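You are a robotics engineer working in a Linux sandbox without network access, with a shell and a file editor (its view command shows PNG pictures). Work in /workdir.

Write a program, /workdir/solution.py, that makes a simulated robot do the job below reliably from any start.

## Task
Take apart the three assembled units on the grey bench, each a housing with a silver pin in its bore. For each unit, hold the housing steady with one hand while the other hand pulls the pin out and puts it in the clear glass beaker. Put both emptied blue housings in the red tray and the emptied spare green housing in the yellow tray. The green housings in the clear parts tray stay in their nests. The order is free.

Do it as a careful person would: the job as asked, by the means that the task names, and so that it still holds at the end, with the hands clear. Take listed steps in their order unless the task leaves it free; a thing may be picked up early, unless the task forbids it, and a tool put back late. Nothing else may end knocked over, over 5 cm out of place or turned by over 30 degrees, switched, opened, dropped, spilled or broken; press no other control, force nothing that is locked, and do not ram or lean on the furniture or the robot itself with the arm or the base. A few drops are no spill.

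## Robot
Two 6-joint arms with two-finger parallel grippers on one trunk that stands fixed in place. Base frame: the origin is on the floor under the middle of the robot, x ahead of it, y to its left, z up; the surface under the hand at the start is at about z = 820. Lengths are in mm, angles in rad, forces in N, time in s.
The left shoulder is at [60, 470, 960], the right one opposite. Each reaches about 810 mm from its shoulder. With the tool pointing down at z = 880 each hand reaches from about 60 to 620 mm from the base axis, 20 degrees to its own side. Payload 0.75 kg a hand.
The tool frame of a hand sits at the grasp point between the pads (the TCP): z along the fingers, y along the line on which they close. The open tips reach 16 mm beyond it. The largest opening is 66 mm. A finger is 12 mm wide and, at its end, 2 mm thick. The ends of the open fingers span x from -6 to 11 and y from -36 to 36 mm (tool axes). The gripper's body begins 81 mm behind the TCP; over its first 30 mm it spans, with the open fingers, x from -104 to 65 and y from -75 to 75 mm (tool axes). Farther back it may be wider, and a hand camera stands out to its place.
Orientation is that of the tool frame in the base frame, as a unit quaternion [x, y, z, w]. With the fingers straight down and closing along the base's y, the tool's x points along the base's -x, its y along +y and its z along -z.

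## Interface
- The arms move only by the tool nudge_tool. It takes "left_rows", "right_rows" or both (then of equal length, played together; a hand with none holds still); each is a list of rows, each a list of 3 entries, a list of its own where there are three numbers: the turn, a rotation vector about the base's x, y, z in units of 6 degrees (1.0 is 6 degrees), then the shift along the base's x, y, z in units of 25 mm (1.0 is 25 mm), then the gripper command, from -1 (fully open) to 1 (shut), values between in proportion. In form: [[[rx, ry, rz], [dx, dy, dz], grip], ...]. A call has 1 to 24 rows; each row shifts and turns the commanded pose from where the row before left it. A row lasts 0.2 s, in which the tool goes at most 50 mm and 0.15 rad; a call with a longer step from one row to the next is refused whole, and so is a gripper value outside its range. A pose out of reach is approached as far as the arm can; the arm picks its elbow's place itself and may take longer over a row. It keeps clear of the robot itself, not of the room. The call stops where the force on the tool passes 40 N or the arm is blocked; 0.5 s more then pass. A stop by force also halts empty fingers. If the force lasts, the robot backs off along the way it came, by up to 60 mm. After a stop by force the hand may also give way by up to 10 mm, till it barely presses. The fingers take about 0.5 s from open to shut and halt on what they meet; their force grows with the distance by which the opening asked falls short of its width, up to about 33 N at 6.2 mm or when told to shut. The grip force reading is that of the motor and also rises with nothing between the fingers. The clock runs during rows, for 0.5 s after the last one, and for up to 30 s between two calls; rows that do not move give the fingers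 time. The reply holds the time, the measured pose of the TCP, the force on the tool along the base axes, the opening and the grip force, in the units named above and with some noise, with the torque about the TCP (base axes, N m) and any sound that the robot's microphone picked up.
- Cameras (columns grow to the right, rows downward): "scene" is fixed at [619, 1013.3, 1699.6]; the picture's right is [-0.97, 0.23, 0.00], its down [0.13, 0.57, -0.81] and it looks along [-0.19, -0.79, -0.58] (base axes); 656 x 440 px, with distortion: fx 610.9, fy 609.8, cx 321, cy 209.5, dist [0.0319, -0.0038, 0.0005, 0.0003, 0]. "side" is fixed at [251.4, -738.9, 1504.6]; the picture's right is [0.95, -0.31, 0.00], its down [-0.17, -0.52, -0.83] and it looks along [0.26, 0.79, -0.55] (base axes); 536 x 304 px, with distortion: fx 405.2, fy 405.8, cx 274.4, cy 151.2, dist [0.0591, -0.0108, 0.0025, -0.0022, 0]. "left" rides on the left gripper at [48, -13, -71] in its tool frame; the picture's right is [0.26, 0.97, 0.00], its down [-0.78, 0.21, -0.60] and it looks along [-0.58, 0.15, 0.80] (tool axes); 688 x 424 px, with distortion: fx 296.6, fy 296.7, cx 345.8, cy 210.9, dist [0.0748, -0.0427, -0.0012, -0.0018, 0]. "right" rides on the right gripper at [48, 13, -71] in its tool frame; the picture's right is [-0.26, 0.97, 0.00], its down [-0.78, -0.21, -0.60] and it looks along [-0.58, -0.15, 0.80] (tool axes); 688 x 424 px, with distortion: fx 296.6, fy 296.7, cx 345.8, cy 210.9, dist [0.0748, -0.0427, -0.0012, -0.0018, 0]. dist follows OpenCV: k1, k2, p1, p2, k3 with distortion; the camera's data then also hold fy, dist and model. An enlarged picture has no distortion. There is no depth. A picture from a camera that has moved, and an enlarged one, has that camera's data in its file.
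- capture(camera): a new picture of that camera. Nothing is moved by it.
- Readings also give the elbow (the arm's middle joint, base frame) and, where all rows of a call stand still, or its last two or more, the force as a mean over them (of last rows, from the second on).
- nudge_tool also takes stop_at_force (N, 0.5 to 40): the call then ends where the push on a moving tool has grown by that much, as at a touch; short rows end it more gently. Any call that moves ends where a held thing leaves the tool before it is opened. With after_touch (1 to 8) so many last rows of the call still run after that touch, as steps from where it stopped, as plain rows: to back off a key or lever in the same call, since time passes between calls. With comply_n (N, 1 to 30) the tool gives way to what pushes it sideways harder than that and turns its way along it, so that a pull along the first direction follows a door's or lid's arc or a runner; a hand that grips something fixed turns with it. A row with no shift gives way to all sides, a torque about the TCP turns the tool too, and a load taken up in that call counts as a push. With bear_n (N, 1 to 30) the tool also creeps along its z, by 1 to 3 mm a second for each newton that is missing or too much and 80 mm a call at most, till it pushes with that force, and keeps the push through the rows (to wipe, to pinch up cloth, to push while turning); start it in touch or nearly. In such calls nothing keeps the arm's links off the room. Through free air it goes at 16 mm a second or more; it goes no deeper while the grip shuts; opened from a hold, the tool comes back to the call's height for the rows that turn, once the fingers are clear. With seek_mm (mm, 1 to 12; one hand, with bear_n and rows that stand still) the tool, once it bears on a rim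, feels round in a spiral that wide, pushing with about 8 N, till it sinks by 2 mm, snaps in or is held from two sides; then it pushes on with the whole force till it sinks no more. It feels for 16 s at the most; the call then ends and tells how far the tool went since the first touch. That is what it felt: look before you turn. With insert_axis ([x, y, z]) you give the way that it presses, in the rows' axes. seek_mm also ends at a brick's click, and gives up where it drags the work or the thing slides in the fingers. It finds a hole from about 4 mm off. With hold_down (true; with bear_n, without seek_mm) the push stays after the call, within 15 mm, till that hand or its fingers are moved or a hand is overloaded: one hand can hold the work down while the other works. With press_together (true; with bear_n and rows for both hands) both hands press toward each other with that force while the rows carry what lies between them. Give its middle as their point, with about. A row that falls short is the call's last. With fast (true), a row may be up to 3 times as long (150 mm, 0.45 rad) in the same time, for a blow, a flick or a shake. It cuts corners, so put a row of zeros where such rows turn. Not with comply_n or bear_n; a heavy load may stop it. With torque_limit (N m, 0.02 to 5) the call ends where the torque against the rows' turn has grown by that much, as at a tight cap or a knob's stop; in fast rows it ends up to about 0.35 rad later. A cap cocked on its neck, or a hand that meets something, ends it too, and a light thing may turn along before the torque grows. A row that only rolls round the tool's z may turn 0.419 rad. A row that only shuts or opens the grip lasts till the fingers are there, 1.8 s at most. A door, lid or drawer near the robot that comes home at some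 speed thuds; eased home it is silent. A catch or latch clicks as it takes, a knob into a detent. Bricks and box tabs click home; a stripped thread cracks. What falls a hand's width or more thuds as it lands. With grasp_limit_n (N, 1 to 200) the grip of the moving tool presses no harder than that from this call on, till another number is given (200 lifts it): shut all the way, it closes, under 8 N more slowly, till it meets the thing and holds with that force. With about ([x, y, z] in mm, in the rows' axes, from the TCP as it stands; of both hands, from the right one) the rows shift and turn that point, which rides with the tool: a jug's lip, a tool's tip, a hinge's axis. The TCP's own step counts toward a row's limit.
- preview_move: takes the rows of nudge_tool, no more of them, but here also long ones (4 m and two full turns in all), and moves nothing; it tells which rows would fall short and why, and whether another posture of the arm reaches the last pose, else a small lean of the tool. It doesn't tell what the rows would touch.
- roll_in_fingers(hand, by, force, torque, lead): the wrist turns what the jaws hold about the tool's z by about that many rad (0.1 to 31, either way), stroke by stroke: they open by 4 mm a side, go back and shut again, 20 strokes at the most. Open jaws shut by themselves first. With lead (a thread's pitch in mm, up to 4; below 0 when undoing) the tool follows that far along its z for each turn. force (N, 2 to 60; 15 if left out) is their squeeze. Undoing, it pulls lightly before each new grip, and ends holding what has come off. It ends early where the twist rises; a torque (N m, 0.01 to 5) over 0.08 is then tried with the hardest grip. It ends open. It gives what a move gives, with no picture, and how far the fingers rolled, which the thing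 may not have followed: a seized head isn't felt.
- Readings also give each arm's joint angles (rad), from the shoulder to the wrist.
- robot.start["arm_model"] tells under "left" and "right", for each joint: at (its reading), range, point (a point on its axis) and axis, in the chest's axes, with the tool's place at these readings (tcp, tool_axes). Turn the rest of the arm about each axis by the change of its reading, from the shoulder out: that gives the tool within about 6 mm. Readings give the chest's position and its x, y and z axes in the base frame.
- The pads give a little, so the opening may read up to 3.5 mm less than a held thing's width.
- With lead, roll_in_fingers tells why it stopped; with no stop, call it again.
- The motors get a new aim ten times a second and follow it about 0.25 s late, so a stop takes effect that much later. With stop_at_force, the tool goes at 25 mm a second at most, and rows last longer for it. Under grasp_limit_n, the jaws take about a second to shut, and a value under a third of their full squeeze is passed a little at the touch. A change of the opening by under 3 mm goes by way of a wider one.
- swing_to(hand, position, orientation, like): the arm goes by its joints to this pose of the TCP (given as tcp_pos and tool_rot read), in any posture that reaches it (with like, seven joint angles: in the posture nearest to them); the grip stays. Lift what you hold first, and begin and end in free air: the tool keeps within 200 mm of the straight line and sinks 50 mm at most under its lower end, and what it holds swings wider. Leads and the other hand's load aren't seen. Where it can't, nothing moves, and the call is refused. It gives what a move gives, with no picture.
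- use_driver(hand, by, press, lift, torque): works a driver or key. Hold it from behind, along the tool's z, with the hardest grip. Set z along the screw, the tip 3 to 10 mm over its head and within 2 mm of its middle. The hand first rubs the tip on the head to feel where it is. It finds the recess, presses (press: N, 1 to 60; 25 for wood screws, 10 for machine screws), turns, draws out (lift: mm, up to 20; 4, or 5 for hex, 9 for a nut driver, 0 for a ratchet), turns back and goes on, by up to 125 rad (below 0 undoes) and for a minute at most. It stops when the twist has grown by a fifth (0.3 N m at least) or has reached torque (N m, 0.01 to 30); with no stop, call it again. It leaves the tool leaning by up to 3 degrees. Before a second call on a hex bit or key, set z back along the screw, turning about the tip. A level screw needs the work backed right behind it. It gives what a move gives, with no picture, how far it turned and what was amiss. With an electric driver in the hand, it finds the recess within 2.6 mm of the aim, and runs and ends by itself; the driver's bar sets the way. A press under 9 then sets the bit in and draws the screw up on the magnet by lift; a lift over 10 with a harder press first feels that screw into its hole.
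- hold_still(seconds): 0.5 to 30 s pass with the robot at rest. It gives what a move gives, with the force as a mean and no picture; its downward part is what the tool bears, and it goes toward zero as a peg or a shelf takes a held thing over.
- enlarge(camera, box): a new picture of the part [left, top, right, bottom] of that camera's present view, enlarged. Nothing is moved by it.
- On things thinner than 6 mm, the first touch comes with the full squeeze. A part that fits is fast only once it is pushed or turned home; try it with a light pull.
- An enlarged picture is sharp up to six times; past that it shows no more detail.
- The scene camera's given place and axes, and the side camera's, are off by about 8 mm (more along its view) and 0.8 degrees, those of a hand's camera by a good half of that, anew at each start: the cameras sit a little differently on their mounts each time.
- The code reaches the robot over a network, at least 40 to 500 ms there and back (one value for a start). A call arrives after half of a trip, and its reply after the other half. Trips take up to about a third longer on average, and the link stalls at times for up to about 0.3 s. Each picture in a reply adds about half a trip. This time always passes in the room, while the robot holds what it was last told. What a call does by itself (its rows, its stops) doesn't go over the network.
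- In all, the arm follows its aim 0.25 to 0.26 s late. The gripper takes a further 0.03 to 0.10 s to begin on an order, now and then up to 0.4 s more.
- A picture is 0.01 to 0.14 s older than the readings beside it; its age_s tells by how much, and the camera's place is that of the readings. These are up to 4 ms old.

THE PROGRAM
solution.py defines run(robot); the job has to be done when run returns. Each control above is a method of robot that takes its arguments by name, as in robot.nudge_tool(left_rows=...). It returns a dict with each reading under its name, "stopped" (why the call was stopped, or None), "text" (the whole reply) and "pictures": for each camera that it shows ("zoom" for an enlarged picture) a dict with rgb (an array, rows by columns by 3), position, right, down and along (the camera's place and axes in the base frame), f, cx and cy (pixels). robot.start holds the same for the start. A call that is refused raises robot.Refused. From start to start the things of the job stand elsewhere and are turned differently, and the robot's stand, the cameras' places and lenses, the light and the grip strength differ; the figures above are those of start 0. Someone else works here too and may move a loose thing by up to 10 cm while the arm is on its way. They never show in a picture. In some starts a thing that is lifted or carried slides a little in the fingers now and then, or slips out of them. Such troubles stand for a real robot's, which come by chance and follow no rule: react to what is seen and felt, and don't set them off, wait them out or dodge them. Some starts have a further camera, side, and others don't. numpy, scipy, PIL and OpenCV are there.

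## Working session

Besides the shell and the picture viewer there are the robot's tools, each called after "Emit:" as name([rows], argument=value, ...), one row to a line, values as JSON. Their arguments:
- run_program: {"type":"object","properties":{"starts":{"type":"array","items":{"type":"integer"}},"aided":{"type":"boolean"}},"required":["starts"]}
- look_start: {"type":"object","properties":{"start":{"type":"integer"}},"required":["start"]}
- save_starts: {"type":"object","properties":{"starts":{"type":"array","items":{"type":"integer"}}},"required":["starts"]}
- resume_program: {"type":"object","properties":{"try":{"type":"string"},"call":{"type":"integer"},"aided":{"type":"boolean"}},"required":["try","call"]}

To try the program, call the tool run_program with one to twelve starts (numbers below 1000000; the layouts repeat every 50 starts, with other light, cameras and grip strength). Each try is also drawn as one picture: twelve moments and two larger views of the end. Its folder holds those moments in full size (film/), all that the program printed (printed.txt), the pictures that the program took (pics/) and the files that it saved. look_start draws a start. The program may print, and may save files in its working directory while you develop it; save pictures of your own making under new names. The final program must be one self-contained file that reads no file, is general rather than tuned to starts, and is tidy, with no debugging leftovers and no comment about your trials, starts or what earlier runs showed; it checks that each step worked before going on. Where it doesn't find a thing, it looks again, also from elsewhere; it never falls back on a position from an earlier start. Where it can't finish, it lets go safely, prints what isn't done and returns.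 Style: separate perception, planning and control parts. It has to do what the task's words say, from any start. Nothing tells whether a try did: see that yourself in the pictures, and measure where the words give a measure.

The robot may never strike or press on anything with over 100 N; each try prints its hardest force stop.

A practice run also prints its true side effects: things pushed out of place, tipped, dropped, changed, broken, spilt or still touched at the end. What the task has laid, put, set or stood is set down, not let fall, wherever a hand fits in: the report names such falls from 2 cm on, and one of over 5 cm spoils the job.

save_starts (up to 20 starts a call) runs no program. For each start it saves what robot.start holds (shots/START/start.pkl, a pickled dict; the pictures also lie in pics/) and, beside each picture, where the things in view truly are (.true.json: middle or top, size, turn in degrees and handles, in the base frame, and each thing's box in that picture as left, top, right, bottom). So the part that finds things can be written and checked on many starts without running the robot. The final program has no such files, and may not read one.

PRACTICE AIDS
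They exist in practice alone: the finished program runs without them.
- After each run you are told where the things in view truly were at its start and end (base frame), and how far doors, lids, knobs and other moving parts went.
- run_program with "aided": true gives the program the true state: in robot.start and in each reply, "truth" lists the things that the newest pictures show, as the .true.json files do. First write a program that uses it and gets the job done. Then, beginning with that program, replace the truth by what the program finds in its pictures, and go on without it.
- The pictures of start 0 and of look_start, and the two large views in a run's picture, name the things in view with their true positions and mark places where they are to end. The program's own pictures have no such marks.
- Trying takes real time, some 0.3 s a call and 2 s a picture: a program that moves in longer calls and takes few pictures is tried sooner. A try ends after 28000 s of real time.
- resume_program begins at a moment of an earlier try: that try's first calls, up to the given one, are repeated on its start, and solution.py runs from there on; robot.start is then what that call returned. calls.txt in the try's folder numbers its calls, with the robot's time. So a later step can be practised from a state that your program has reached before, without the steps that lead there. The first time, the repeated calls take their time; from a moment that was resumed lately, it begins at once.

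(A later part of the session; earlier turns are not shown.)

```bash
cd /workdir && cat src/e_plan.py
```

```text
# ======================================================================================
# Planning: room to move
# ======================================================================================

LOWEST_JOINTS = np.array([-170.0, -90.0, 14.0, -168.0, 8.0, -172.0])
HIGHEST_JOINTS = np.array([170.0, 80.5, 163.0, 168.0, 124.0, 172.0])
CLUTTER_HEIGHT = 68.0  # of the switch boxes and plugs that stand beside the trays
BARE_AHEAD, BARE_ASIDE = 125.0, 255.0  # how far from the units' middle the bench is free of them
EXTENT = {"blue": (29, 24, 57), "green": (29, 24, 48), "beaker": (40, 40, 95),
          "red": (63, 95, 35), "yellow": (63, 95, 35)}
TRAVEL_GAP = 22.0


def skin(corners, spacing):
    """Points spread over the surface of a convex part."""
    points = []
    for first, second, third in corners[ConvexHull(corners).simplices]:
        count = int(max(length(second - first), length(third - first), length(third - second)) / spacing * 1.5) + 1
        points += [first + (i * (second - first) + j * (third - first)) / count
                   for i in range(count + 1) for j in range(count + 1 - i)]
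    points = np.vstack([corners, points])
    return points[np.unique(np.round(points / spacing), axis=0, return_index=True)[1]]


@functools.lru_cache(maxsize=None)
def hand_skin(side):
    """Surface points of a shut hand in the tool frame, and which way each moves as it opens."""
    parts = [(skin(part, 9.0), 0) for part in body_parts(side)]
    parts += [(skin(part, spacing), sign)
              for sign in (-1, 1) for part, spacing in zip(finger_parts(sign), (3.5, 8.0))]
    return (np.vstack([points for points, _ in parts]),
            np.concatenate([np.full(len(points), sign) for points, sign in parts]))


def hand_points(arm, opening):
    points, signs = hand_skin(arm.side)
    return points + np.outer(signs, [0, opening / 2, 0])


FOREARM_SKIN = np.vstack([circle(30.0, z, 10) for z in np.arange(0, FOREARM + 30, 20)])
HOUSING_SKIN = {colour: np.vstack([skin(part, 6.0) for part in SOLIDS[colour]]) for colour in TRAY_FOR}
PIN_SKIN = {colour: skin(PIN_SOLID[colour], 6.0) for colour in TRAY_FOR}


def load_skin(load):
    return load.grip.place((HOUSING_SKIN if load.housing else PIN_SKIN)[load.colour])


def arm_cloud(arm, posture, opening):
    """The hand and forearm, ready for distance queries."""
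    forearm = arm.linkage.forearm(posture + arm.errors[:6]).place(FOREARM_SKIN)
    return cKDTree(np.vstack([arm.pose_at(posture).place(hand_points(arm, opening)), forearm]))


def thing_gap(thing, points):
    """The least distance of points, given in a thing's frame, from its walls and top."""
    def prism(sideways, top):
        above = points[:, 2] - top
        return (np.hypot(np.maximum(sideways, 0), np.maximum(above, 0))
                + np.minimum(np.maximum(sideways, above), 0)).min()

    radius = np.hypot(points[:, 0], points[:, 1])
    if thing.kind == "beaker":
        return prism(np.maximum(BEAKER_BORE - radius, radius - BEAKER_SPOUT), BEAKER_HEIGHT + 1)
    if thing.kind not in TRAY_FOR:
        inset = TRAY_TAPER * np.clip(1 - points[:, 2] / TRAY_HEIGHT, 0, 1) + 1
        return prism(np.abs(rectangle_gap(points, TRAY_WIDTH, TRAY_LENGTH, 12) + inset) - 1.5, TRAY_HEIGHT)
    return min(prism(rectangle_gap(points, FLANGE_LENGTH, FLANGE_WIDTH, 8), FLANGE_HEIGHT),
               prism(radius - BOSS_RADIUS[thing.kind], BOSS_HEIGHT[thing.kind]),
               prism(radius - PIN_RADIUS, PIN_LENGTH[thing.kind] * thing.with_pin))


def allowed(posture, spare=4.0):
    return bool(np.all(posture > LOWEST_JOINTS + spare) and np.all(posture < HIGHEST_JOINTS - spare / 2))


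def strain(posture):
    """Grows as the elbow or the wrist comes close to straight, where the arm is hard to steer."""
    return max(0, 40 - posture[2]) / 10 + max(0, 34 - posture[2]) / 2 + max(0, 28 - posture[4]) / 10 + abs(posture[3]) / 200


def straight(arm, poses, step=12.0):
    """The postures that take the fingertips along straight lines from the first pose to the last."""
    postures = []
    for start, end in zip(poses, poses[1:]):
        tips = start.place(TIPS)
        shift, rotation = end.place(TIPS) - tips, turn_between(start.R, end.R)
        count = int(max(length(shift), 3 * length(rotation)) / step) + 1
        postures += [arm.posture_for(start.turned(share * rotation, tips).shifted(share * shift))
                     for share in np.arange(1, count + 1) / count]
    return postures


class Room:
    """The space that one arm has among the things and, if asked, beside the other arm."""

    def __init__(self, world, arm, without=(), beside_other=False):
        self.arm, self.row = arm, world.row
        self.things = [(thing, thing.footing) for thing in world.things
                       if thing not in without and not thing.carried]
        self.trays = [tray.footing for tray in world.all_of(*TRAY_FOR.values())]
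        other = world.other(arm)
        self.partner = arm_cloud(other, other.posture, other.opening) if beside_other else None

    def gap(self, pose, opening, load=None, airborne=False):
        """The hand's clearance, up to 30. Unless airborne, its fingertips and load may be on the bench."""
        own = hand_points(self.arm, opening)
        points = pose.place(own if load is None else np.vstack([own, load]))
        heights = points[:, 2] if airborne else points[:len(own)][own[:, 2] < -25, 2]
        gaps = [30.0, heights.min() - BENCH]
        if self.partner is not None:
            gaps.append(self.partner.query(points, distance_upper_bound=30)[0].min())
        low = points[points[:, 2] < BENCH + BEAKER_HEIGHT + 30]
        for thing, footing in self.things:
            local = footing.local(low)
            close = (np.abs(local) < np.add(EXTENT[thing.kind], 30)).all(1)
            if close.any():
                gaps.append(thing_gap(thing, local[close]))
        return min(min(gaps), self.clutter_gap(low))

    def clutter_gap(self, points):
        """Away from the units and outside the trays, the bench is not known to be bare."""
        if self.row is not None:
            ahead, aside = (points[:, :2] - self.row).T
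            points = points[(ahead > BARE_AHEAD) & (np.abs(aside) > BARE_ASIDE)]
        for tray in self.trays if len(points) else ():
            points = points[rectangle_gap(tray.local(points), TRAY_WIDTH, TRAY_LENGTH, 12) > 15]
        return points[:, 2].min(initial=np.inf) - BENCH - CLUTTER_HEIGHT

    def admits(self, pose):
        """Whether the hand, as it is now, can wait in this pose."""
        load = self.arm.load and load_skin(self.arm.load)
        return self.effort([pose]) < np.inf and self.gap(pose, self.arm.opening, load, airborne=True) > 12

    def effort(self, poses):
        """The arm's strain in these poses; infinite if one of them is out of reach."""
        postures = [self.arm.posture_for(pose) for pose in poses]
        return max(map(strain, postures)) if all(map(allowed, postures)) else np.inf

    def cost(self, poses, opening, least, load=None):
        """The strain and risk of a straight path; infinite if out of reach or with less than the least gap."""
        if self.effort(poses) == np.inf or self.gap(poses[-1], opening, load) < least:
            return np.inf
        postures = [self.arm.posture_for(poses[0])] + straight(self.arm, poses, 20.0)
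        if not all(map(allowed, postures)) or np.abs(np.diff(postures, axis=0)).max() > 35:
            return np.inf
        narrowest = np.inf
        for posture in postures[::-1]:
            narrowest = min(narrowest, self.gap(self.arm.pose_at(posture), opening, load))
            if narrowest < least:
                return np.inf
        return max(map(strain, postures)) + max(0, least + 8 - narrowest) / 4


def parked(arm):
    """A posture in which the arm hides nothing and is in nobody's way."""
    return np.array([-55.0 * arm.side, -20.0, 108.0, 0.0, 85.0, 0.0])


def route(world, arm, goal):
    """Postures that take the arm through free air to a goal posture."""
    room = Room(world, arm, beside_other=True)
    load = load_skin(arm.load) if arm.load else None

    def gap(posture):
        return room.gap(arm.pose_at(posture), arm.opening, load, airborne=True)

    def between(start, end):
        points = [arm.pose_at(posture).p for posture in np.linspace(start, end, 6)]
        distance = np.linalg.norm(np.diff(points, axis=0), axis=1).sum()
        return list(np.linspace(start, end, int(max(distance / 28, np.abs(end - start).max() / 5)) + 2)[1:])

    def raised(posture, angle):
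        return [posture - [0, angle, 0, 0, 0, 0]] if angle else []

    needed = min(TRAVEL_GAP, gap(arm.posture) - 2, gap(goal) - 2)
    best = (-np.inf, None)
    for detour in ([], [parked(arm)]):
        for first, last in ((0, 0), (0, 8), (8, 0), (8, 8), (16, 16), (26, 26)):
            stops = [arm.posture] + raised(arm.posture, first) + detour + raised(goal, last) + [goal]
            postures = [posture for pair in zip(stops, stops[1:]) for posture in between(*pair)]
            narrowest = min(map(gap, postures))
            if narrowest >= needed:
                return postures
            best = max(best, (narrowest, postures), key=lambda option: option[0])
    if best[0] < min(6.0, needed - 4):
        raise Setback(f"the {arm.name} arm has no free way")
    return best[1]


# ======================================================================================
# Planning: grips and placements
# ======================================================================================

FLANGE_GRIP, FLANGE_TILT = 15.5, 46.0  # how far before the bore the holder's fingertips stay; its lean
PIN_GRIP = 9.0  # how far below its top a pin is gripped
PIN_TILTS = (42, 47, 52, 57, 62)  # a steeper hand would meet the holder
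PIN_OPENING, BOSS_OPENING, RELEASE_OPENING = 46.0, 58.0, 29.5
PULL = 14.0  # how far a pin's foot is lifted above the bore
# How far from the beaker's axis a pin's foot is let go, and its lean. The empty beaker is light and
# must not be struck; later the wall steadies each pin.
FIRST_DROP, LATER_DROP = (20.5, 5.0), (20.5, 7.0)
WALL_PUSH = 2.5


@dataclass(eq=False)
class Reach:
    """An arm's way to a thing: tool poses in the frame of the thing's footing. The hand looks from the
    first stop, works at the last, and leaves by way of the exits."""
    arm: Arm
    stops: list
    opening: float
    cost: float
    exits: tuple = ()


def cheapest(options, work_out):
    """The cheapest result of work_out(*details) over (bound, *details); no result costs less than its bound."""
    best = None
    for bound, *details in sorted(options, key=lambda option: option[0]):
        if bound == np.inf or (best and bound > best.cost - 0.15):
            break
        result = work_out(*details)
        if result and result.cost < (best.cost if best else np.inf):
            best = result
    return best


def hand_pose(point, heading, tilt, at=PADS):
    """The tool with its point `at` on a world point and its fingers leaning toward a heading."""
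    axes = turn([0, 0, heading]) @ turn([0, 180 - tilt, 0])
    return Pose(point - axes @ at, axes)


def holding_upright(grip, point, heading):
    """The tool that faces a heading and has what it holds at `grip` upright on a point."""
    held = grip.inverse()
    return standing(*point[:2], heading + 90 - bearing(held.R[:, 1]), point[2]) @ held


def headings(arm, point, widest, step):
    """Headings round the one straight away from the shoulder."""
    return bearing(point - arm.linkage.shoulder) + np.arange(-widest, widest + 1, step)


def approach(room, footing, grasp, opening, extra=0.0, least=6.0):
    """A reach that ends in a grasp pose and starts where the hand's camera shows the thing."""
    ahead, standoff = grasp.R[:, 2], max(0, grasp.place(TIPS)[2] - footing.p[2] - 10)
    near = grasp.shifted(12 * UP - 22 * ahead)
    cost = room.cost([near, grasp], opening, least)

    def work_out(hover, effort):
        if room.cost([hover, near], opening, least + 3) < np.inf:
            stops = [footing.inverse() @ pose for pose in (hover, near, grasp)]
            return Reach(room.arm, stops, opening, effort + extra)
        return None

    options = []
    for rank, (lean, back, up) in enumerate(((16, 70, 25), (8, 80, 22), (16, 40, 65), (0, 85, 15), (6, 20, 80))):
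        hover = grasp.turned(lean * grasp.R[:, 1], grasp.place(TIPS)).shifted(up * UP - (back + standoff) * ahead)
        effort = max(cost, room.effort([hover])) + 0.3 * rank
        options.append((effort + extra, hover, effort))
    return cheapest(options, work_out)


def lookouts(world, arm, tool, point):
    """Poses, turned much like this one, in which the camera shows a point clear of the fingers and load."""
    room, row = Room(world, arm, beside_other=True), -0.46 if arm.load else -0.34

    def lookout(across, lean):
        leaning, ray = tool.turned(lean * tool.R[:, 1], point), np.array([across * arm.side, row, 1.0])
        return leaning.shifted(point - (leaning @ arm.mount).place(180 * ray / length(ray)))

    choices = ((lookout(across, lean) for lean in (12, 6, 0, -6)) for across in (-0.3, 0.53))
    return [pose for poses in choices for pose in itertools.islice(filter(room.admits, poses), 1)]


def in_line_with(footing, hand):
    """A housing's footing once the fingers have turned its flange square to them."""
    return standing(*footing.p[:2], footing.yaw + wrap(bearing(hand.R[:, 2]) - footing.yaw, 180), footing.p[2])


def plan_hold(world, arm, unit, footing):
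    """The way to pinch one end of the flange, which leaves the pin free for the other hand."""
    room = Room(world, arm, [unit])
    options = []
    for end, skew in itertools.product((0, 180), (0, -7, 7, -13, 13)):
        heading = footing.yaw + end + skew
        if abs(wrap(heading + 90 * arm.side)) < 75:
            tips = footing.p - FLANGE_GRIP * along(heading) + (FLANGE_HEIGHT + 3.5) * UP
            grasp = hand_pose(tips, heading, FLANGE_TILT, TIPS)
            options.append((room.effort([grasp]) + (skew / 10) ** 2, grasp, (skew / 10) ** 2))
    return cheapest(options, lambda grasp, extra: approach(room, footing, grasp, FULL_OPENING, extra))


def plan_pull(world, arm, unit, footing, hold, tilt_costs):
    """The way to grip the pin near its top and lift it clear of the bore, beside the holder."""
    room = Room(world, arm, [unit])
    holder = arm_cloud(hold.arm, hold.arm.posture_for(footing @ hold.stops[-1]), FLANGE_WIDTH)
    footing = in_line_with(footing, footing @ hold.stops[-1])
    hand = hand_points(arm, PIN_OPENING)
    point = footing.p + (PIN_LENGTH[unit.kind] - PIN_GRIP) * UP

    def crowding(poses):
        gap = min(holder.query(pose.place(hand), distance_upper_bound=21)[0].min() for pose in poses)
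        return max(0, 20 - gap) / 3 if gap > 11 else np.inf

    def work_out(grasp, exits, tilt):
        leaving = room.cost([grasp] + exits, 2 * PIN_RADIUS, 6.0, grasp.local(footing.place(PIN_SKIN[unit.kind])))
        reach = approach(room, footing, grasp, PIN_OPENING) if leaving < np.inf else None
        if reach:
            reach.cost = (max(reach.cost, leaving) + tilt_costs[tilt]
                          + crowding([footing @ pose for pose in reach.stops] + exits))
            reach.exits = [footing.inverse() @ pose for pose in exits]
        return reach

    options = []
    for tilt, heading in itertools.product(tilt_costs, headings(arm, point, 48, 12)):
        grasp = hand_pose(point, heading, tilt)
        lifted = grasp.shifted((BOSS_HEIGHT[unit.kind] + PULL) * UP)
        exits = [lifted, lifted.shifted(35 * UP - 30 * along(heading))]
        effort = room.effort([grasp] + exits)
        if effort < np.inf:
            options.append((effort + tilt_costs[tilt] + crowding([grasp]), grasp, exits, tilt))
    return cheapest(options, work_out)


def free_spots(world, blocked=()):
    """Bearings along the beaker's wall, each with a cost for how tight it is for this pin or the next."""
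    def place(spot):
        return LATER_DROP[0] * along(spot)[:2]

    def room(spot, pins):
        return min([7.0] + [length(place(spot) - pin) - 2 * PIN_RADIUS for pin in pins])

    pins, spots = [pin.offset for pin in world.dropped], range(0, 360, 10)
    rooms = {spot: room(spot, pins) for spot in spots if all(abs(wrap(spot - bad)) > 25 for bad in blocked)}
    if len(pins) == 1:
        rooms = {spot: min(own, max(room(last, pins + [0.8 * place(spot)]) for last in spots))
                 for spot, own in rooms.items()}
    costs = {}
    for spot in sorted(rooms, key=rooms.get, reverse=True):
        if len(costs) < 6 and all(abs(wrap(spot - other)) > (15 if pins else 55) for other in costs):
            costs[spot] = 1.5 * (max(rooms.values()) - rooms[spot])
    return costs


def plan_drop(world, arm, colour, grip, spots, beside_other=False):
    """The way that lowers a pin, held at `grip` in the tool frame, deepest into the beaker.

    The pin leans inward as it is let go, so that it lands on its inner edge and rocks toward the wall.
    """
    beaker, (radius, pin_lean) = world.the("beaker"), LATER_DROP if world.dropped else FIRST_DROP
    centre = standing(*beaker.pose.p[:2])
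    room = Room(world, arm, [beaker], beside_other)
    pin = grip.place(PIN_SKIN[colour])
    fingers = hand_points(arm, RELEASE_OPENING)
    fingers = fingers[fingers[:, 2] > -60]

    def on_spot(spot, heading):
        foot = centre.p + radius * along(spot)
        return holding_upright(grip, foot, heading).turned(pin_lean * along(spot - 90), foot)

    def over_rim(heading, lean):
        upright = holding_upright(grip, centre.p + (BEAKER_HEIGHT + 15) * UP, heading)
        return upright.turned(-lean * upright.R[:, 1], upright.place(PADS))

    def work_out(spot, heading, foot, lean, extra):
        above, down = over_rim(heading, lean), on_spot(spot, heading).shifted(foot * UP + WALL_PUSH * along(spot))
        inside = down.shifted(max(8, 68 - foot) * UP)
        stops = [above.shifted(8 * UP - 60 * along(heading)), above, inside, down]
        cost = room.cost(stops, RELEASE_OPENING, 10.0, pin) + extra
        return Reach(arm, [centre.inverse() @ pose for pose in stops], RELEASE_OPENING, cost)

    options = []
    for spot, heading in itertools.product(spots, headings(arm, centre.p, 48, 12)):
        effort = room.effort([on_spot(spot, heading).shifted(68 * UP)])
        if effort == np.inf:
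            continue
        points, foot = centre.local(on_spot(spot, heading).place(fingers)), 80.0
        while foot > BEAKER_FLOOR + 2 and thing_gap(beaker, points + (foot - 2) * UP) > 2.5:
            foot -= 2
        for lean in (0, 6, 12):
            extra = spots[spot] + foot / 5 + lean / 8
            options.append((max(effort, room.effort([over_rim(heading, lean)])) + extra,
                            spot, heading, foot, lean, extra))
    return cheapest(options, work_out)


def boss_grasps(arm, housing, tilts):
    point = housing.footing.p + (FLANGE_HEIGHT + 10) * UP
    return [(hand_pose(point, heading, tilt), tilt) for tilt in tilts for heading in headings(arm, point, 60, 20)]


@dataclass(eq=False)
class Parting:
    """How a unit is taken apart; if there is a slide, it first takes the unit to the footing."""
    unit: Thing
    footing: Pose
    hold: Reach
    pull: Reach
    cost: float
    slide: Reach = None


class PartingPlanner:
    """Chooses the next unit, which hand holds it and which pulls, and where to slide it if need be."""

    def __init__(self, world, spots):
        self.world = world
        self.units = [unit for unit in world.all_of(*TRAY_FOR) if unit.with_pin]
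        self.tilt_costs = {}
        for colour, arm in itertools.product({unit.kind for unit in self.units}, world.arms.values()):
            drops = {tilt: plan_drop(world, arm, colour,
                                     hand_pose((PIN_LENGTH[colour] - PIN_GRIP) * UP, 0, tilt).inverse(),
                                     spots) for tilt in PIN_TILTS}
            risk = 5.0 if colour == "blue" and not world.dropped else 0.0  # only the short pin can lie flat
            self.tilt_costs[colour, arm] = {tilt: drop.cost + risk for tilt, drop in drops.items() if drop}

    def next(self):
        in_place = cheapest([(0, unit, unit.footing) for unit in self.units], self.at)
        if in_place and in_place.cost < self.least_cost(in_place.unit) + 7:
            return in_place
        return min(filter(None, (in_place, self.after_slide())), key=lambda parting: parting.cost, default=None)

    def least_cost(self, unit):
        return min((cost for arm in self.world.arms.values() for cost in self.tilt_costs[unit.kind, arm].values()),
                   default=np.inf)

    def at(self, unit, footing):
        def with_puller(puller):
            hold = plan_hold(self.world, self.world.other(puller), unit, footing)
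            pull = hold and plan_pull(self.world, puller, unit, footing, hold, self.tilt_costs[unit.kind, puller])
            return pull and Parting(unit, footing, hold, pull, hold.cost + pull.cost)

        return cheapest([(min(self.tilt_costs[unit.kind, arm].values(), default=np.inf), arm)
                         for arm in self.world.arms.values()], with_puller)

    def after_slide(self):
        def work_out(unit, goal, effort):
            parting = self.at(unit, goal) if self.free_to_slide(unit, goal) else None
            if parting:
                parting.slide, parting.cost = self.slide_grip(unit, goal), parting.cost + effort
            return parting if parting and parting.slide else None

        options = []
        for unit in self.units:
            start, square = unit.footing, wrap(90 - unit.footing.yaw, 180)
            for dx, dy, twist in itertools.product((0, -22, -44, 30), (0, -35, 35, -70, 70, -120, 120, -180, 180),
                                                   (square, square - 25, square + 25)):
                effort = 2 + length([dx, dy, twist]) / 40
                if start.p[0] + dx > self.world.row[0] - 50:
                    goal = standing(start.p[0] + dx, start.p[1] + dy, start.yaw + twist)
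                    options.append((self.least_cost(unit) + 2.5 + effort, unit, goal, effort))
        return cheapest(options, work_out)

    def free_to_slide(self, unit, goal):
        change = unit.footing.change_to(goal)
        points = np.vstack([unit.footing.varied(share * change).place(HOUSING_SKIN[unit.kind][::3])
                            for share in np.linspace(0.2, 1, 9)])
        return all(thing_gap(thing, thing.footing.local(points)) > 10
                   for thing in self.world.things if thing is not unit)

    def slide_grip(self, unit, goal):
        start = unit.footing

        def work_out(room, grasp):
            reach = approach(room, start, grasp, BOSS_OPENING)
            if reach:
                reach.cost += room.cost([grasp] + [goal @ pose for pose in reach.stops[::-1]], BOSS_OPENING, 6.0)
            return reach

        rooms = [Room(self.world, arm, [unit]) for arm in self.world.arms.values()]
        return cheapest([(room.effort([grasp]) + room.effort([goal @ start.inverse() @ grasp]), room, grasp)
                         for room in rooms for grasp, _ in boss_grasps(room.arm, unit, (15, 30))], work_out)


def plan_set_down(world, arm, housing, grip):
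    """The way that sets a housing, held at `grip` in the tool frame, on the floor of its tray."""
    tray = world.the(TRAY_FOR[housing.kind])
    footing = tray.footing
    room = Room(world, arm, [housing])
    load, opening = grip.place(HOUSING_SKIN[housing.kind]), 2 * BOSS_RADIUS[housing.kind] + 12
    more_to_come = any(not lies_in(other, tray) for other in world.all_of(housing.kind) if other is not housing)

    def work_out(stops):
        return Reach(arm, [footing.inverse() @ pose for pose in stops], opening, room.cost(stops, opening, 5.0, load))

    options = []
    for x, y in itertools.product((0, -12, 12, -21, 21), (-46, 46) if more_to_come else (0, -25, 25, -48, 48)):
        spot = footing.place([x, y, TRAY_FLOOR])
        for heading in headings(arm, spot, 60, 20):
            down = holding_upright(grip, spot, heading)
            stops = [down.shifted((TRAY_HEIGHT + 35) * UP - 25 * along(heading)), down.shifted((TRAY_HEIGHT + 12) * UP), down]
            options.append((room.effort(stops), stops))
    return cheapest(options, work_out)


def plan_pick_up(world, housing):
    """The grip on an empty housing's boss from which its tray can be reached best."""
    tray = world.the(TRAY_FOR[housing.kind])
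    for arm in sorted(world.arms.values(), key=lambda arm: length(tray.pose.p - arm.linkage.shoulder)):
        room = Room(world, arm, [housing])

        @functools.lru_cache(maxsize=None)
        def placing_cost(tilt):
            placing = plan_set_down(world, arm, housing, hand_pose((FLANGE_HEIGHT + 10) * UP, 0, tilt).inverse())
            return placing.cost if placing else np.inf

        def work_out(grasp):
            pick = approach(room, housing.footing, grasp, BOSS_OPENING)
            placing = pick and plan_set_down(world, arm, housing, pick.stops[-1].inverse())
            return placing and Reach(arm, pick.stops, pick.opening, pick.cost + placing.cost)

        best = cheapest([(room.effort([grasp]) + placing_cost(tilt) + 0.3, grasp)
                         for grasp, tilt in boss_grasps(arm, housing, (12, 22, 31, 39, 45))], work_out)
        if best:
            return best
    return None


def plan_put_aside(world, arm):
    """The way that stands a hand's load on a bare place of the bench."""
    room = Room(world, arm, beside_other=True)

    def work_out(stops):
        return Reach(arm, stops, FULL_OPENING, room.cost(stops, FULL_OPENING, 10.0, load_skin(arm.load)))

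    options = []
    for ahead, aside in itertools.product((0, -40), range(-200, 201, 40)):
        spot = np.r_[world.row + [ahead, aside], BENCH]
        for heading in headings(arm, spot, 40, 20):
            down = holding_upright(arm.load.grip, spot, heading)
            options.append((room.effort([down.shifted(70 * UP), down]), [down.shifted(70 * UP), down]))
    return cheapest(options, work_out)
```

```bash
cd /workdir && cat src/f_drive.py src/g_task.py src/z_dev.py
```

```text
# ======================================================================================
# Control: single motions
# ======================================================================================

ROW_SHIFT, ROW_TURN, ROWS_PER_CALL = 25.0, 6.0, 24  # a row's units, and the most rows in a call
LONGEST_SHIFT, LONGEST_TURN = 45.0, 7.5
STRETCHED = 35.0  # with the elbow bent less than this, friction alone can read as a stopping force
MOST_TRIM = 0.5  # of a joint's aim; it bounds the push of a hand that is blocked


def give(arm, posture):
    """How far weight takes each joint past its aim, and the play that friction leaves it either way."""
    levers = arm.linkage.levers(posture)
    return (np.array([0, 2.3, 1.0, 5.8, 3.3, 0]) * levers,
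            np.array([0.19, 0.59, 0.31, 0.21, 0.28, 0.28]) + np.array([0, 1.06, 0.56, 0, 0, 0]) * np.abs(levers))


def resting_aim(arm):
    """The commanded pose that just bears the arm's weight where it is."""
    return arm.linkage.tool(arm.posture - give(arm, arm.posture)[0])


class Driver:
    """Moves the arms and takes pictures, and keeps the world up to date with both."""

    def __init__(self, robot, world):
        self.robot, self.world = robot, world
        self.read(robot.start)
        self.grip, self.shut, self.aim, self.trim, self.trail, self.stated_mount = {}, {}, {}, {}, {}, {}
        for name, arm in world.arms.items():
            self.grip[arm], self.shut[arm] = -1.0, False
            self.aim[arm] = resting_aim(arm)  # the commanded pose
            self.trim[arm] = np.zeros(6)  # what the joints have lately needed beyond their give
            self.trail[arm] = []  # the poses by which the hand came in among the things
            camera = View(robot.start["pictures"][name], arm).stated
            arm.mount = self.stated_mount[arm] = arm.pose.inverse() @ camera

    def read(self, reply):
        for name, arm in self.world.arms.items():
            tool = Pose(np.array(reply[name + "_tcp_pos"], float),
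                        Rotation.from_quat(reply[name + "_tool_rot"]).as_matrix())
            self.world.arm_moved(arm, arm.linkage.posture(tool))
            arm.opening = reply[name + "_grip_width"]
        return reply

    def send(self, arm, aims, restarts=2):
        """Take the arm's aim through these poses."""
        steps = []
        for start, end in zip([self.aim[arm]] + aims, aims):
            change = start.change_to(end)
            parts = int(max(length(change[:3]) / LONGEST_TURN, length(change[3:]) / LONGEST_SHIFT)) + 1
            steps += [change / parts] * parts
        for first in range(0, len(steps), ROWS_PER_CALL):
            batch = steps[first:first + ROWS_PER_CALL]
            rows = [[(step[:3] / ROW_TURN).tolist(), (step[3:] / ROW_SHIFT).tolist(), self.grip[arm]]
                    for step in batch]
            try:
                reply = self.read(self.robot.nudge_tool(**{arm.name + "_rows": rows}))
            except self.robot.Refused as refusal:
                raise Setback(f"the {arm.name} arm refused a move: {refusal}") from refusal
            if reply["stopped"]:
                self.aim[arm], self.trim[arm] = resting_aim(arm), np.zeros(6)
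                if restarts and "force" in reply["stopped"] and arm.posture[2] < STRETCHED:
                    reached = np.argmin([length(aim.p - self.aim[arm].p) for aim in aims])
                    self.send(arm, aims[reached:], restarts - 1)
                    return
                raise Setback(f"the {arm.name} arm was {reply['stopped']}")
            self.aim[arm] = functools.reduce(Pose.varied, batch, self.aim[arm])

    def play(self, arm, postures):
        """Pass through postures, taking up each joint's play where it changes direction."""
        previous, (sag, play) = arm.posture, give(arm, arm.posture)
        lead = np.clip(arm.linkage.posture(self.aim[arm]) + sag - self.trim[arm] - previous, -play, play)
        self.trim[arm] *= np.exp(-np.abs(postures[-1] - previous).max() / 40)
        aims = []
        for posture in postures:
            sag, play = give(arm, posture)
            lead = np.clip(lead + 15 * (posture - previous), -play, play)
            aims.append(arm.linkage.tool(posture - sag + self.trim[arm] + lead))
            previous = posture
        self.send(arm, aims)

    def fly(self, arm, postures):
        """Move through free air, where any miss shows that the aim is not quite where it is reckoned."""
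        self.play(arm, postures)
        miss = arm.linkage.tool(postures[-1]).change_to(arm.linkage.tool(arm.posture))
        self.aim[arm] = self.aim[arm].varied(miss * (0.3 if length(miss[3:]) < 6 else 0.8))

    def go(self, arm, pose, within=None, step=12.0, tries=5):
        """Move the tool along a straight line, then close the gap that friction has left.

        Returns what remains of the gap at the fingertips.
        """
        for _ in range(1 + tries if within else 1):
            postures = straight(arm, [arm.pose, pose], step)
            if not all(allowed(posture, spare=0) for posture in postures):
                raise Setback(f"the {arm.name} arm cannot follow its path")
            self.play(arm, postures)
            self.trim[arm] = np.clip(self.trim[arm] + (postures[-1] - arm.posture) / 2, -MOST_TRIM, MOST_TRIM)
            miss = length(arm.pose.place(TIPS) - pose.place(TIPS))
            if within and miss < within and length(turn_between(arm.pose.R, pose.R)) < within:
                break
        return miss

    def advance(self, arm, pose, within, step=8.0):
        """Go in among the things, and remember the way back."""
        self.trail[arm].append(arm.pose)
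        if self.go(arm, pose, within, step) > within + 4:
            raise Setback(f"the {arm.name} hand did not get to its place")

    def retreat(self, arm):
        while self.trail[arm]:
            self.go(arm, self.trail[arm].pop(), within=6.0, step=10.0, tries=3)

    def relax(self, arm, share=1.0):
        """Give up a share of the push on what the hand touches."""
        self.trim[arm] *= 1 - share
        self.send(arm, [self.aim[arm].varied(share * self.aim[arm].change_to(resting_aim(arm)))])

    def touch_down(self, arm, depth):
        """Rest the hand lightly on what is less than this depth below."""
        goal = arm.pose.shifted(-depth * UP)
        for share in (0.7, 0.4, 0.2):
            self.go(arm, goal, step=4.0)
            touch = arm.pose.place(TIPS)[2]
            self.relax(arm, share)
            if arm.pose.place(TIPS)[2] < min(touch + 1, goal.place(TIPS)[2] + 0.8 * depth):
                return

    def aim_opening(self, arm, opening, shut=False):
        """Set the opening that the fingers take during the next move."""
        self.grip[arm], self.shut[arm] = 1 - 2 * opening / FULL_OPENING, shut

    def set_opening(self, arm, opening, shut=False):
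        """Open or shut the fingers; return the width at which they came to rest."""
        self.aim_opening(arm, opening, shut)
        self.send(arm, [self.aim[arm]])
        return arm.opening

    def picture(self, name):
        """A new view from a hand's camera or a fixed one."""
        picture = self.robot.capture(camera=name)["pictures"][name]
        if name not in SIDES:
            return View(picture, self.world.cameras[name])
        arm = self.world.arms[name]
        view = View(picture, arm)
        view.posture = arm.linkage.posture(view.stated @ self.stated_mount[arm].inverse())
        self.world.arm_moved(arm, view.posture)
        arm.hide_fingers(view)
        return view

    def close_up(self, name, point, reach):
        """An enlarged view from a fixed camera of what lies within reach of a point."""
        camera = self.world.cameras[name]
        size = camera.overview.size
        half = size / size[1] * min(reach * camera.overview.scale_at(point), size[1] / 2)
        middle = np.clip(camera.overview.pixels(point), half, size - half)
        corners = [int(value) for value in np.r_[middle - half, middle + half]]
        return View(self.robot.enlarge(camera=name, box=corners)["pictures"]["zoom"], camera)

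    def look(self, name):
        view = self.picture(name)
        self.world.observe(view)
        return view


# ======================================================================================
# Control: the steps of the job
# ======================================================================================

# The left hand's fingertips, heading and tilt for looking round; the right hand mirrors them.
LOOKOUTS = (((330, 120, 1000), -20, 0), ((330, -20, 990), -65, 20), ((380, 260, 990), -85, 25))
LOOKOUT_SHIFTS = ((0, 0, 0), (45, 35, 15), (-30, -35, 30))  # each survey looks from elsewhere
MOST_SETBACKS = 14


def grips(arm, width):
    """Whether the fingers rest on something this wide; their pads give a little."""
    return width - 4.5 < arm.opening < width + 3


class Job:
    def __init__(self, robot):
        self.world = World(robot.start)
        self.driver = Driver(robot, self.world)
        self.arms = list(self.world.arms.values())
        self.surveys = 0
        self.blocked = []  # the spots in the beaker at which the pin in hand has not gone down

    # ---- Getting about and looking ----

    def travel(self, arm, pose):
        if length(arm.pose.p - pose.p) > 12 or length(turn_between(arm.pose.R, pose.R)) > 4:
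            self.driver.fly(arm, route(self.world, arm, arm.posture_for(pose)))

    def park(self, arm):
        self.driver.retreat(arm)
        if np.abs(arm.posture - parked(arm)).max() > 8:
            self.driver.fly(arm, route(self.world, arm, parked(arm)))

    def look_round(self, arm):
        self.park(self.world.other(arm))
        views, shift = [], LOOKOUT_SHIFTS[self.surveys % len(LOOKOUT_SHIFTS)]
        for tips, heading, tilt in LOOKOUTS:
            self.travel(arm, hand_pose(np.add(tips, shift) * [1, arm.side, 1], heading * arm.side, tilt, TIPS))
            views.append(self.driver.picture(arm.name))
        self.park(arm)
        return views

    def survey(self):
        """Look at the bench with all cameras; the first survey also measures the hand cameras' mounts."""
        world = self.world
        own_views = {arm: self.look_round(arm) for arm in self.arms if not arm.load}
        views = [self.driver.look(name) for name in world.cameras]
        for arm, own in own_views.items():
            if not self.surveys:
                arm.mount, _ = fit_mount(own, arm.mount)
            present = arm.posture
            for view in own:
                world.arm_moved(arm, view.posture)
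                world.observe(view)
            world.arm_moved(arm, present)
            views += own
        world.find_beaker(views)
        self.surveys += 1
        if world.row is None and world.all_of(*TRAY_FOR):
            world.row = np.mean([unit.pose.p[:2] for unit in world.all_of(*TRAY_FOR)], 0)

    def look_into_beaker(self):
        """Find where the pins stand in the beaker; False if it is not where it was."""
        for beaker, name in itertools.product(self.world.all_of("beaker"), self.world.cameras):
            view = self.driver.close_up(name, beaker.pose.p + 55 * UP, 85)
            self.world.follow_beaker(view, beaker)
            if beaker.measured_in is view:
                self.world.follow_dropped(view)
                return True
        return False

    def take_stock(self):
        """Notice what has been moved, and search for what the fixed cameras do not show."""
        world = self.world
        if self.surveys:
            for arm in self.arms:
                self.park(arm)
            views = [self.driver.look(name) for name in world.cameras]
            needed = world.all_of(*TRAY_FOR.values()) + world.waiting()
            if self.look_into_beaker() and all(thing.seen_in in views for thing in needed):
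                return
        for _ in LOOKOUT_SHIFTS:
            self.survey()
            if not world.missing() or self.surveys > len(LOOKOUT_SHIFTS):
                break
        self.look_into_beaker()

    def watch(self, arm, thing, planned):
        """Look with a hand's camera; the thing must still be where the plan has it."""
        view = self.driver.look(arm.name)
        change = planned.change_to(thing.footing)
        if length(change[3:]) > 14 or length(change[:3]) > 8:
            raise Setback(f"the {thing} has been moved")
        return view

    def confirm(self, arm, thing, planned, poses, views_wanted=1):
        """Look from one pose after another till enough views have measured a thing."""
        views = []
        for pose in poses:
            if views_wanted:
                self.travel(arm, pose)
                views.append(self.watch(arm, thing, planned))
                views_wanted -= (thing.seen_in if thing.sort == "tray" else thing.measured_in) is views[-1]
        if thing.seen_in not in views:
            raise Setback(f"the {arm.name} hand's camera does not show the {thing}")

    def arrive(self, arm, thing, planned, pose):
        """Travel to a pose before a thing, and make sure of the thing's place."""
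        self.confirm(arm, thing, planned, [pose] + lookouts(self.world, arm, pose, planned.p + 10 * UP))
        self.travel(arm, pose)

    # ---- Gripping and letting go ----

    def reach_for(self, reach, thing, held=False):
        arm, planned = reach.arm, thing.footing
        hover, near, grasp = reach.stops
        self.driver.aim_opening(arm, reach.opening)
        self.arrive(arm, thing, planned, planned @ hover)
        self.driver.advance(arm, thing.footing @ near, within=3.0, step=12.0)
        if self.watch(arm, thing, planned) is not thing.seen_in and not held:
            raise Setback(f"the {thing} is no longer before the {arm.name} hand")
        self.driver.advance(arm, thing.footing @ grasp, within=1.5)

    def shut_on(self, arm, width, what):
        """Grip with full force, but close no farther than that needs: a miss then flings nothing away."""
        self.driver.set_opening(arm, width - 8.5, shut=True)
        if not grips(arm, width):
            raise Setback(f"the {arm.name} hand missed the {what}")

    def let_go(self, arm):
        """Open a hand that carries nothing, and take it out the way it came."""
        if not arm.load and self.driver.shut[arm]:
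            self.driver.set_opening(arm, min(FULL_OPENING, max(arm.opening + 20, PIN_OPENING)))
        self.driver.retreat(arm)

    def check_load(self, arm):
        if not grips(arm, arm.load.width):
            load, arm.load = arm.load, None
            if load.housing:
                load.housing.carried = False
            raise Setback(f"the {arm.name} hand lost its load")

    # ---- Taking a unit apart ----

    def slide(self, parting):
        unit, arm = parting.unit, parting.slide.arm
        self.reach_for(parting.slide, unit)
        self.shut_on(arm, 2 * BOSS_RADIUS[unit.kind], "housing")
        grip = arm.pose.inverse() @ unit.footing
        try:
            self.driver.go(arm, parting.footing @ grip.inverse(), within=2.0, step=6.0)
        finally:
            slid = arm.pose @ grip
            self.world.put(unit, standing(*slid.p[:2], slid.yaw), NUDGED)
            self.driver.trail[arm] = [unit.footing @ stop for stop in parting.slide.stops[:-1]]
        self.let_go(arm)
        self.driver.look(arm.name)

    def hold(self, reach, unit):
        self.reach_for(reach, unit)
        self.driver.touch_down(reach.arm, 4.5)
        self.world.estimator.loosen(unit, NUDGED)
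        self.shut_on(reach.arm, FLANGE_WIDTH, "flange")
        unit.base = unit.base.turned(wrap(in_line_with(unit.footing, reach.arm.pose).yaw - unit.pose.yaw) * UP, unit.base.p)

    def pull(self, reach, unit):
        arm = reach.arm
        self.reach_for(reach, unit, held=True)
        self.shut_on(arm, 2 * PIN_RADIUS, "pin")
        grasp, lifted, away = (unit.footing @ pose for pose in [reach.stops[-1]] + reach.exits)
        self.driver.go(arm, arm.pose.shifted(lifted.p - grasp.p), within=5.0, step=5.0)
        unit.with_pin, arm.load, self.blocked = False, Load(unit.kind, reach.stops[-1].inverse()), []
        self.driver.trail[arm] = [away]
        self.driver.retreat(arm)
        self.check_load(arm)

    def drop(self, reach):
        arm, beaker = reach.arm, self.world.the("beaker")
        before, above, inside, down = reach.stops
        planned, foot = beaker.footing, (down @ arm.load.grip).p

        def centre():
            return standing(*beaker.pose.p[:2])

        self.confirm(arm, beaker, planned, lookouts(self.world, arm, above, planned.p + BEAKER_HEIGHT * UP), 2)
        self.travel(arm, centre() @ before)
        self.check_load(arm)
        self.driver.advance(arm, centre() @ above, within=3.0, step=12.0)
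        self.driver.trail[arm].append(arm.pose)
        if self.driver.go(arm, centre() @ inside, within=2.0, step=8.0, tries=2) < 6:
            self.driver.trail[arm].append(arm.pose)
            self.driver.go(arm, centre() @ down, within=2.0, step=5.0, tries=1)
        self.check_load(arm)
        if arm.pose.p[2] > (centre() @ down).p[2] + 5:
            self.driver.relax(arm)
            self.blocked.append(bearing(foot))
            if len(self.blocked) < 3:
                raise Setback("the pin meets another in the beaker")
        self.driver.set_opening(arm, reach.opening)
        self.world.dropped.append(DroppedPin(arm.load.colour, 0.8 * foot[:2]))
        arm.load = None
        self.world.estimator.loosen(beaker, JOLTED)
        self.driver.retreat(arm)
        self.driver.look(arm.name)

    def plan_drop(self, arm, beside_other=False):
        spots = free_spots(self.world, self.blocked)
        return plan_drop(self.world, arm, arm.load.colour, arm.load.grip, spots, beside_other)

    def take_apart(self):
        parting = PartingPlanner(self.world, free_spots(self.world)).next()
        if not parting:
            raise Setback("no unit can be reached with both hands")
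        if parting.slide:
            self.slide(parting)
            return
        holder, puller = parting.hold.arm, parting.pull.arm
        self.hold(parting.hold, parting.unit)
        self.pull(parting.pull, parting.unit)
        dropping = self.plan_drop(puller, beside_other=True)
        if dropping:
            self.drop(dropping)
        self.park(puller)
        self.let_go(holder)
        self.driver.look(holder.name)

    # ---- Clearing a housing away ----

    def pick_up(self, housing):
        pick = plan_pick_up(self.world, housing)
        if not pick:
            raise Setback(f"a {housing} cannot be taken to its tray")
        arm = pick.arm
        self.reach_for(pick, housing)
        self.shut_on(arm, 2 * BOSS_RADIUS[housing.kind], "housing")
        housing.carried, arm.load = True, Load(housing.kind, pick.stops[-1].inverse(), housing)
        self.driver.trail[arm] = [arm.pose.shifted(65 * UP)]
        self.driver.retreat(arm)
        self.check_load(arm)
        self.set_down(arm)

    def set_down(self, arm):
        housing, tray = arm.load.housing, self.world.the(TRAY_FOR[arm.load.colour])
        placing, planned = plan_set_down(self.world, arm, housing, arm.load.grip), tray.footing
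        if not placing:
            raise Setback(f"the {arm.name} hand cannot reach the {tray}")
        look, above, down = placing.stops
        self.arrive(arm, tray, planned, planned @ look)
        self.check_load(arm)
        self.driver.advance(arm, tray.footing @ above, within=4.0, step=12.0)
        self.driver.advance(arm, tray.footing @ down, within=1.5)
        self.check_load(arm)
        self.driver.set_opening(arm, placing.opening)
        laid, housing.carried, arm.load = arm.pose @ arm.load.grip, False, None
        self.world.put(housing, standing(*laid.p[:2], laid.yaw, tray.pose.p[2] + TRAY_FLOOR), NUDGED)
        self.driver.retreat(arm)
        self.driver.look(arm.name)

    # ---- The whole job ----

    def next_step(self):
        """Do the most pressing thing that is left; False if there is none."""
        loaded, waiting = [arm for arm in self.arms if arm.load], self.world.waiting()
        empty = [housing for housing in waiting if not housing.with_pin]
        if loaded and loaded[0].load.housing:
            self.set_down(loaded[0])
        elif loaded:
            dropping = self.plan_drop(loaded[0])
            if not dropping:
                raise Setback(f"the {loaded[0].name} hand cannot reach the beaker")
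            self.drop(dropping)
        elif empty:
            self.pick_up(empty[0])
        elif waiting:
            self.take_apart()
        return bool(loaded or waiting)

    def clear_hands(self):
        for arm in sorted(self.arms, key=lambda arm: -arm.pose.p[2]):
            self.let_go(arm)
            self.park(arm)

    def work(self):
        setbacks = 0
        while setbacks < MOST_SETBACKS:
            try:
                if self.surveys:
                    self.clear_hands()
                self.take_stock()
                if not self.next_step():
                    break
            except Setback:
                setbacks += 2


def run(robot):
    Job(robot).work()




# ---------------- development only ----------------
import pickle, time, traceback
np.set_printoptions(precision=1, suppress=True, linewidth=220)
KIND = {'bearing housing': 'blue', 'spare bearing housing': 'green', 'reject tray': 'red', 'hold tray': 'yellow', 'lab beaker': 'beaker'}
LOG = []
LINES = []
def say(*a):
    LINES.append(f'[{len(LOG)}] ' + ' '.join(str(x) for x in a))
    if VERBOSE: print(LINES[-1], flush=True)
VERBOSE = False
class Tap:
    def __init__(s, robot):
        s.r = robot; s.start = robot.start; s.Refused = robot.Refused
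    def __getattr__(s, name):
        def call(**kw):
            try: r = getattr(s.r, name)(**kw)
            except s.Refused as e:
                LOG.append((name, kw, str(e))); say('REFUSED', e); raise
            e = dict(r); e['pictures'] = {k: dict(p, rgb=cv2.imencode('.png', np.asarray(p['rgb'], np.uint8))[1]) for k, p in r.get('pictures', {}).items()} if name in ('capture', 'enlarge') else {}
            LOG.append((name, kw, e))
            if r.get('stopped'): say('STOP', r['stopped'])
            elif any(w in r.get('text', '') for w in ('sound', 'thud', 'click', 'heard')): say('SOUND', [l for l in r['text'].split('\n') if any(w in l for w in ('sound', 'thud', 'click', 'heard'))])
            return r
        return call
def truth_now():
    for name, kw, e in LOG[::-1]:
        if isinstance(e, dict) and e.get('truth'): return e['truth']
    return []
def vs_truth(thing):
    c = [t for t in truth_now() if KIND.get(t['name']) == thing.kind]
    if not c: return ''
    t = min(c, key=lambda t: length(np.array(t['centre'][:2]) - thing.pose.p[:2]))
    d = thing.pose.p[:2] - t['centre'][:2] - (thing.kind == 'beaker') * 2 * along(t['yaw'])[:2]
    return f"d{d} y{wrap(thing.pose.yaw - t['yaw'], 180):.0f}" if thing.kind != 'beaker' else f'd{d}'
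def wrapm(cls, name, after=None, before=None):
    f = getattr(cls, name)
    def g(*a, **k):
        if before: before(*a, **k)
        r = f(*a, **k)
        if after: after(r, *a, **k)
        return r
    setattr(cls, name, g)
def camname(view): return getattr(view.camera, 'name', 'fixed')
SNAP = {}
def snap(w, v, *a):
    SNAP[v.index] = dict(things=[(t.kind, t.base.p, t.base.R, t.errors.copy(), t.with_pin, t.carried, w.estimator.slots[t]) for t in w.things], row=w.row, dropped=[(p.colour, p.offset.copy(), p.hidden) for p in w.dropped],
        loads={n: (a.load.colour, a.load.grip.p, a.load.grip.R, w.things.index(a.load.housing) if a.load.housing else None) for n, a in w.arms.items() if a.load},
        arms={n: (a.errors.copy(), a.mount.p, a.mount.R, a.posture.copy(), a.opening) for n, a in w.arms.items()},
        cams={n: c.errors.copy() for n, c in w.cameras.items()}, cov=w.estimator.covariance.astype(np.float64).copy())
wrapm(View, '__init__', after=lambda r, v, *a, **k: setattr(v, 'index', len(LOG)))
wrapm(World, 'observe', before=snap, after=lambda r, w, v: say('  see', camname(v), f'#{v.index}', ' | '.join(f'{t.kind}{"" if t.measured_in is v else "?"} {t.pose.p} {vs_truth(t)}' for t in w.things if t.seen_in is v)))
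wrapm(World, 'find_beaker', after=lambda r, w, v: say('  beaker', [(t.pose.p, vs_truth(t)) for t in w.all_of('beaker')]))
wrapm(World, 'put', before=lambda w, t, p, s: say('  put', t.kind, t.pose.p, '->', p.p, round(p.yaw)))
_fit_mount = fit_mount
def fit_mount(views, nominal):
    m, share = _fit_mount(views, nominal); say('  mount', nominal.change_to(m), round(share, 2)); return m, share
def _setback(s, msg):
    Exception.__init__(s, msg); say('SETBACK', msg)
Setback.__init__ = _setback
for _n in [n for n, f in vars(Job).items() if callable(f) and not n.startswith('_') and n not in ('travel', 'park', 'reach_for', 'confirm', 'arrive', 'watch', 'check_load', 'shut_on', 'next_step', 'let_go', 'look_round', 'clear_hands', 'plan_drop', 'look_into_beaker')]:
    wrapm(Job, _n, before=lambda j, *a, _n=_n, **k: say(_n.upper(), *[getattr(x, 'name', None) or getattr(x, 'kind', None) or getattr(getattr(x, 'arm', None), 'name', '') for x in a], f'cpu {time.process_time():.0f}'))
wrapm(Driver, 'set_opening', after=lambda r, d, arm, o, **k: say('  opening', arm.name, o, '->', r))
GO = [0]
wrapm(Driver, 'go', before=lambda *a, **k: GO.__setitem__(0, len(LOG)), after=lambda r, d, arm, pose, within=None, *a, **k: within and within < 4 and say('  go', arm.name, f'x{len(LOG) - GO[0]} {r:.1f}', arm.pose.place(TIPS) - pose.place(TIPS)))
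def true_pins():
    T = truth_now(); B = [t for t in T if t['name'] == 'lab beaker']
    return [((np.subtract(t['centre'], B[0]['centre'][:2] + [820]) - 2 * along(B[0]['yaw'])).round().astype(int).tolist(), t['tilt']) for t in T if 'pin' in t['name']] if B else None
wrapm(World, 'follow_dropped', after=lambda r, w, v: w.dropped and say('  pins', [(p.offset.round().tolist(), not p.hidden) for p in w.dropped], 'true', [p for p in true_pins() or [] if length(p[0][:2]) < 40]))
wrapm(Driver, 'touch_down', before=lambda d, arm, depth: say('  touch from', arm.pose.place(TIPS)), after=lambda r, d, arm, depth: say('  touch to', arm.pose.place(TIPS), 'F', LOG[-2][2][arm.name + '_wrist_force'], LOG[-1][2][arm.name + '_wrist_force']))
def last_pins():
    out = {}
    for name, kw, e in LOG[::-1]:
        T = isinstance(e, dict) and e.get('truth') or []; B = [t for t in T if t['name'] == 'lab beaker']
        for kind, count in (('aluminium pin', 2), ('short aluminium pin', 1)):
            P = [t for t in T if t['name'] == kind]
            if B and len(P) == count and kind not in out: out[kind] = [f"r{length(np.subtract(t['centre'], B[0]['centre'])[:2]):.0f} z{t['centre'][2] - 820:.0f} t{t['tilt']}" for t in P]
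    return sum(out.values(), [])
_run = run
def run(robot):
    try: _run(Tap(robot))
    except Exception: say('CRASH', traceback.format_exc()); print('CRASH')
    finally:
        if not VERBOSE:
            print('PINS', last_pins())
            print([l[:90] for l in LINES if 'SETBACK' in l or 'SOUND' in l or 'STOP' in l])
            start = dict(robot.start)
            pickle.dump((start, LOG, SNAP), open('log.pkl', 'wb')); open('trace.txt', 'w').write('\n'.join(LINES) + '\n')
```

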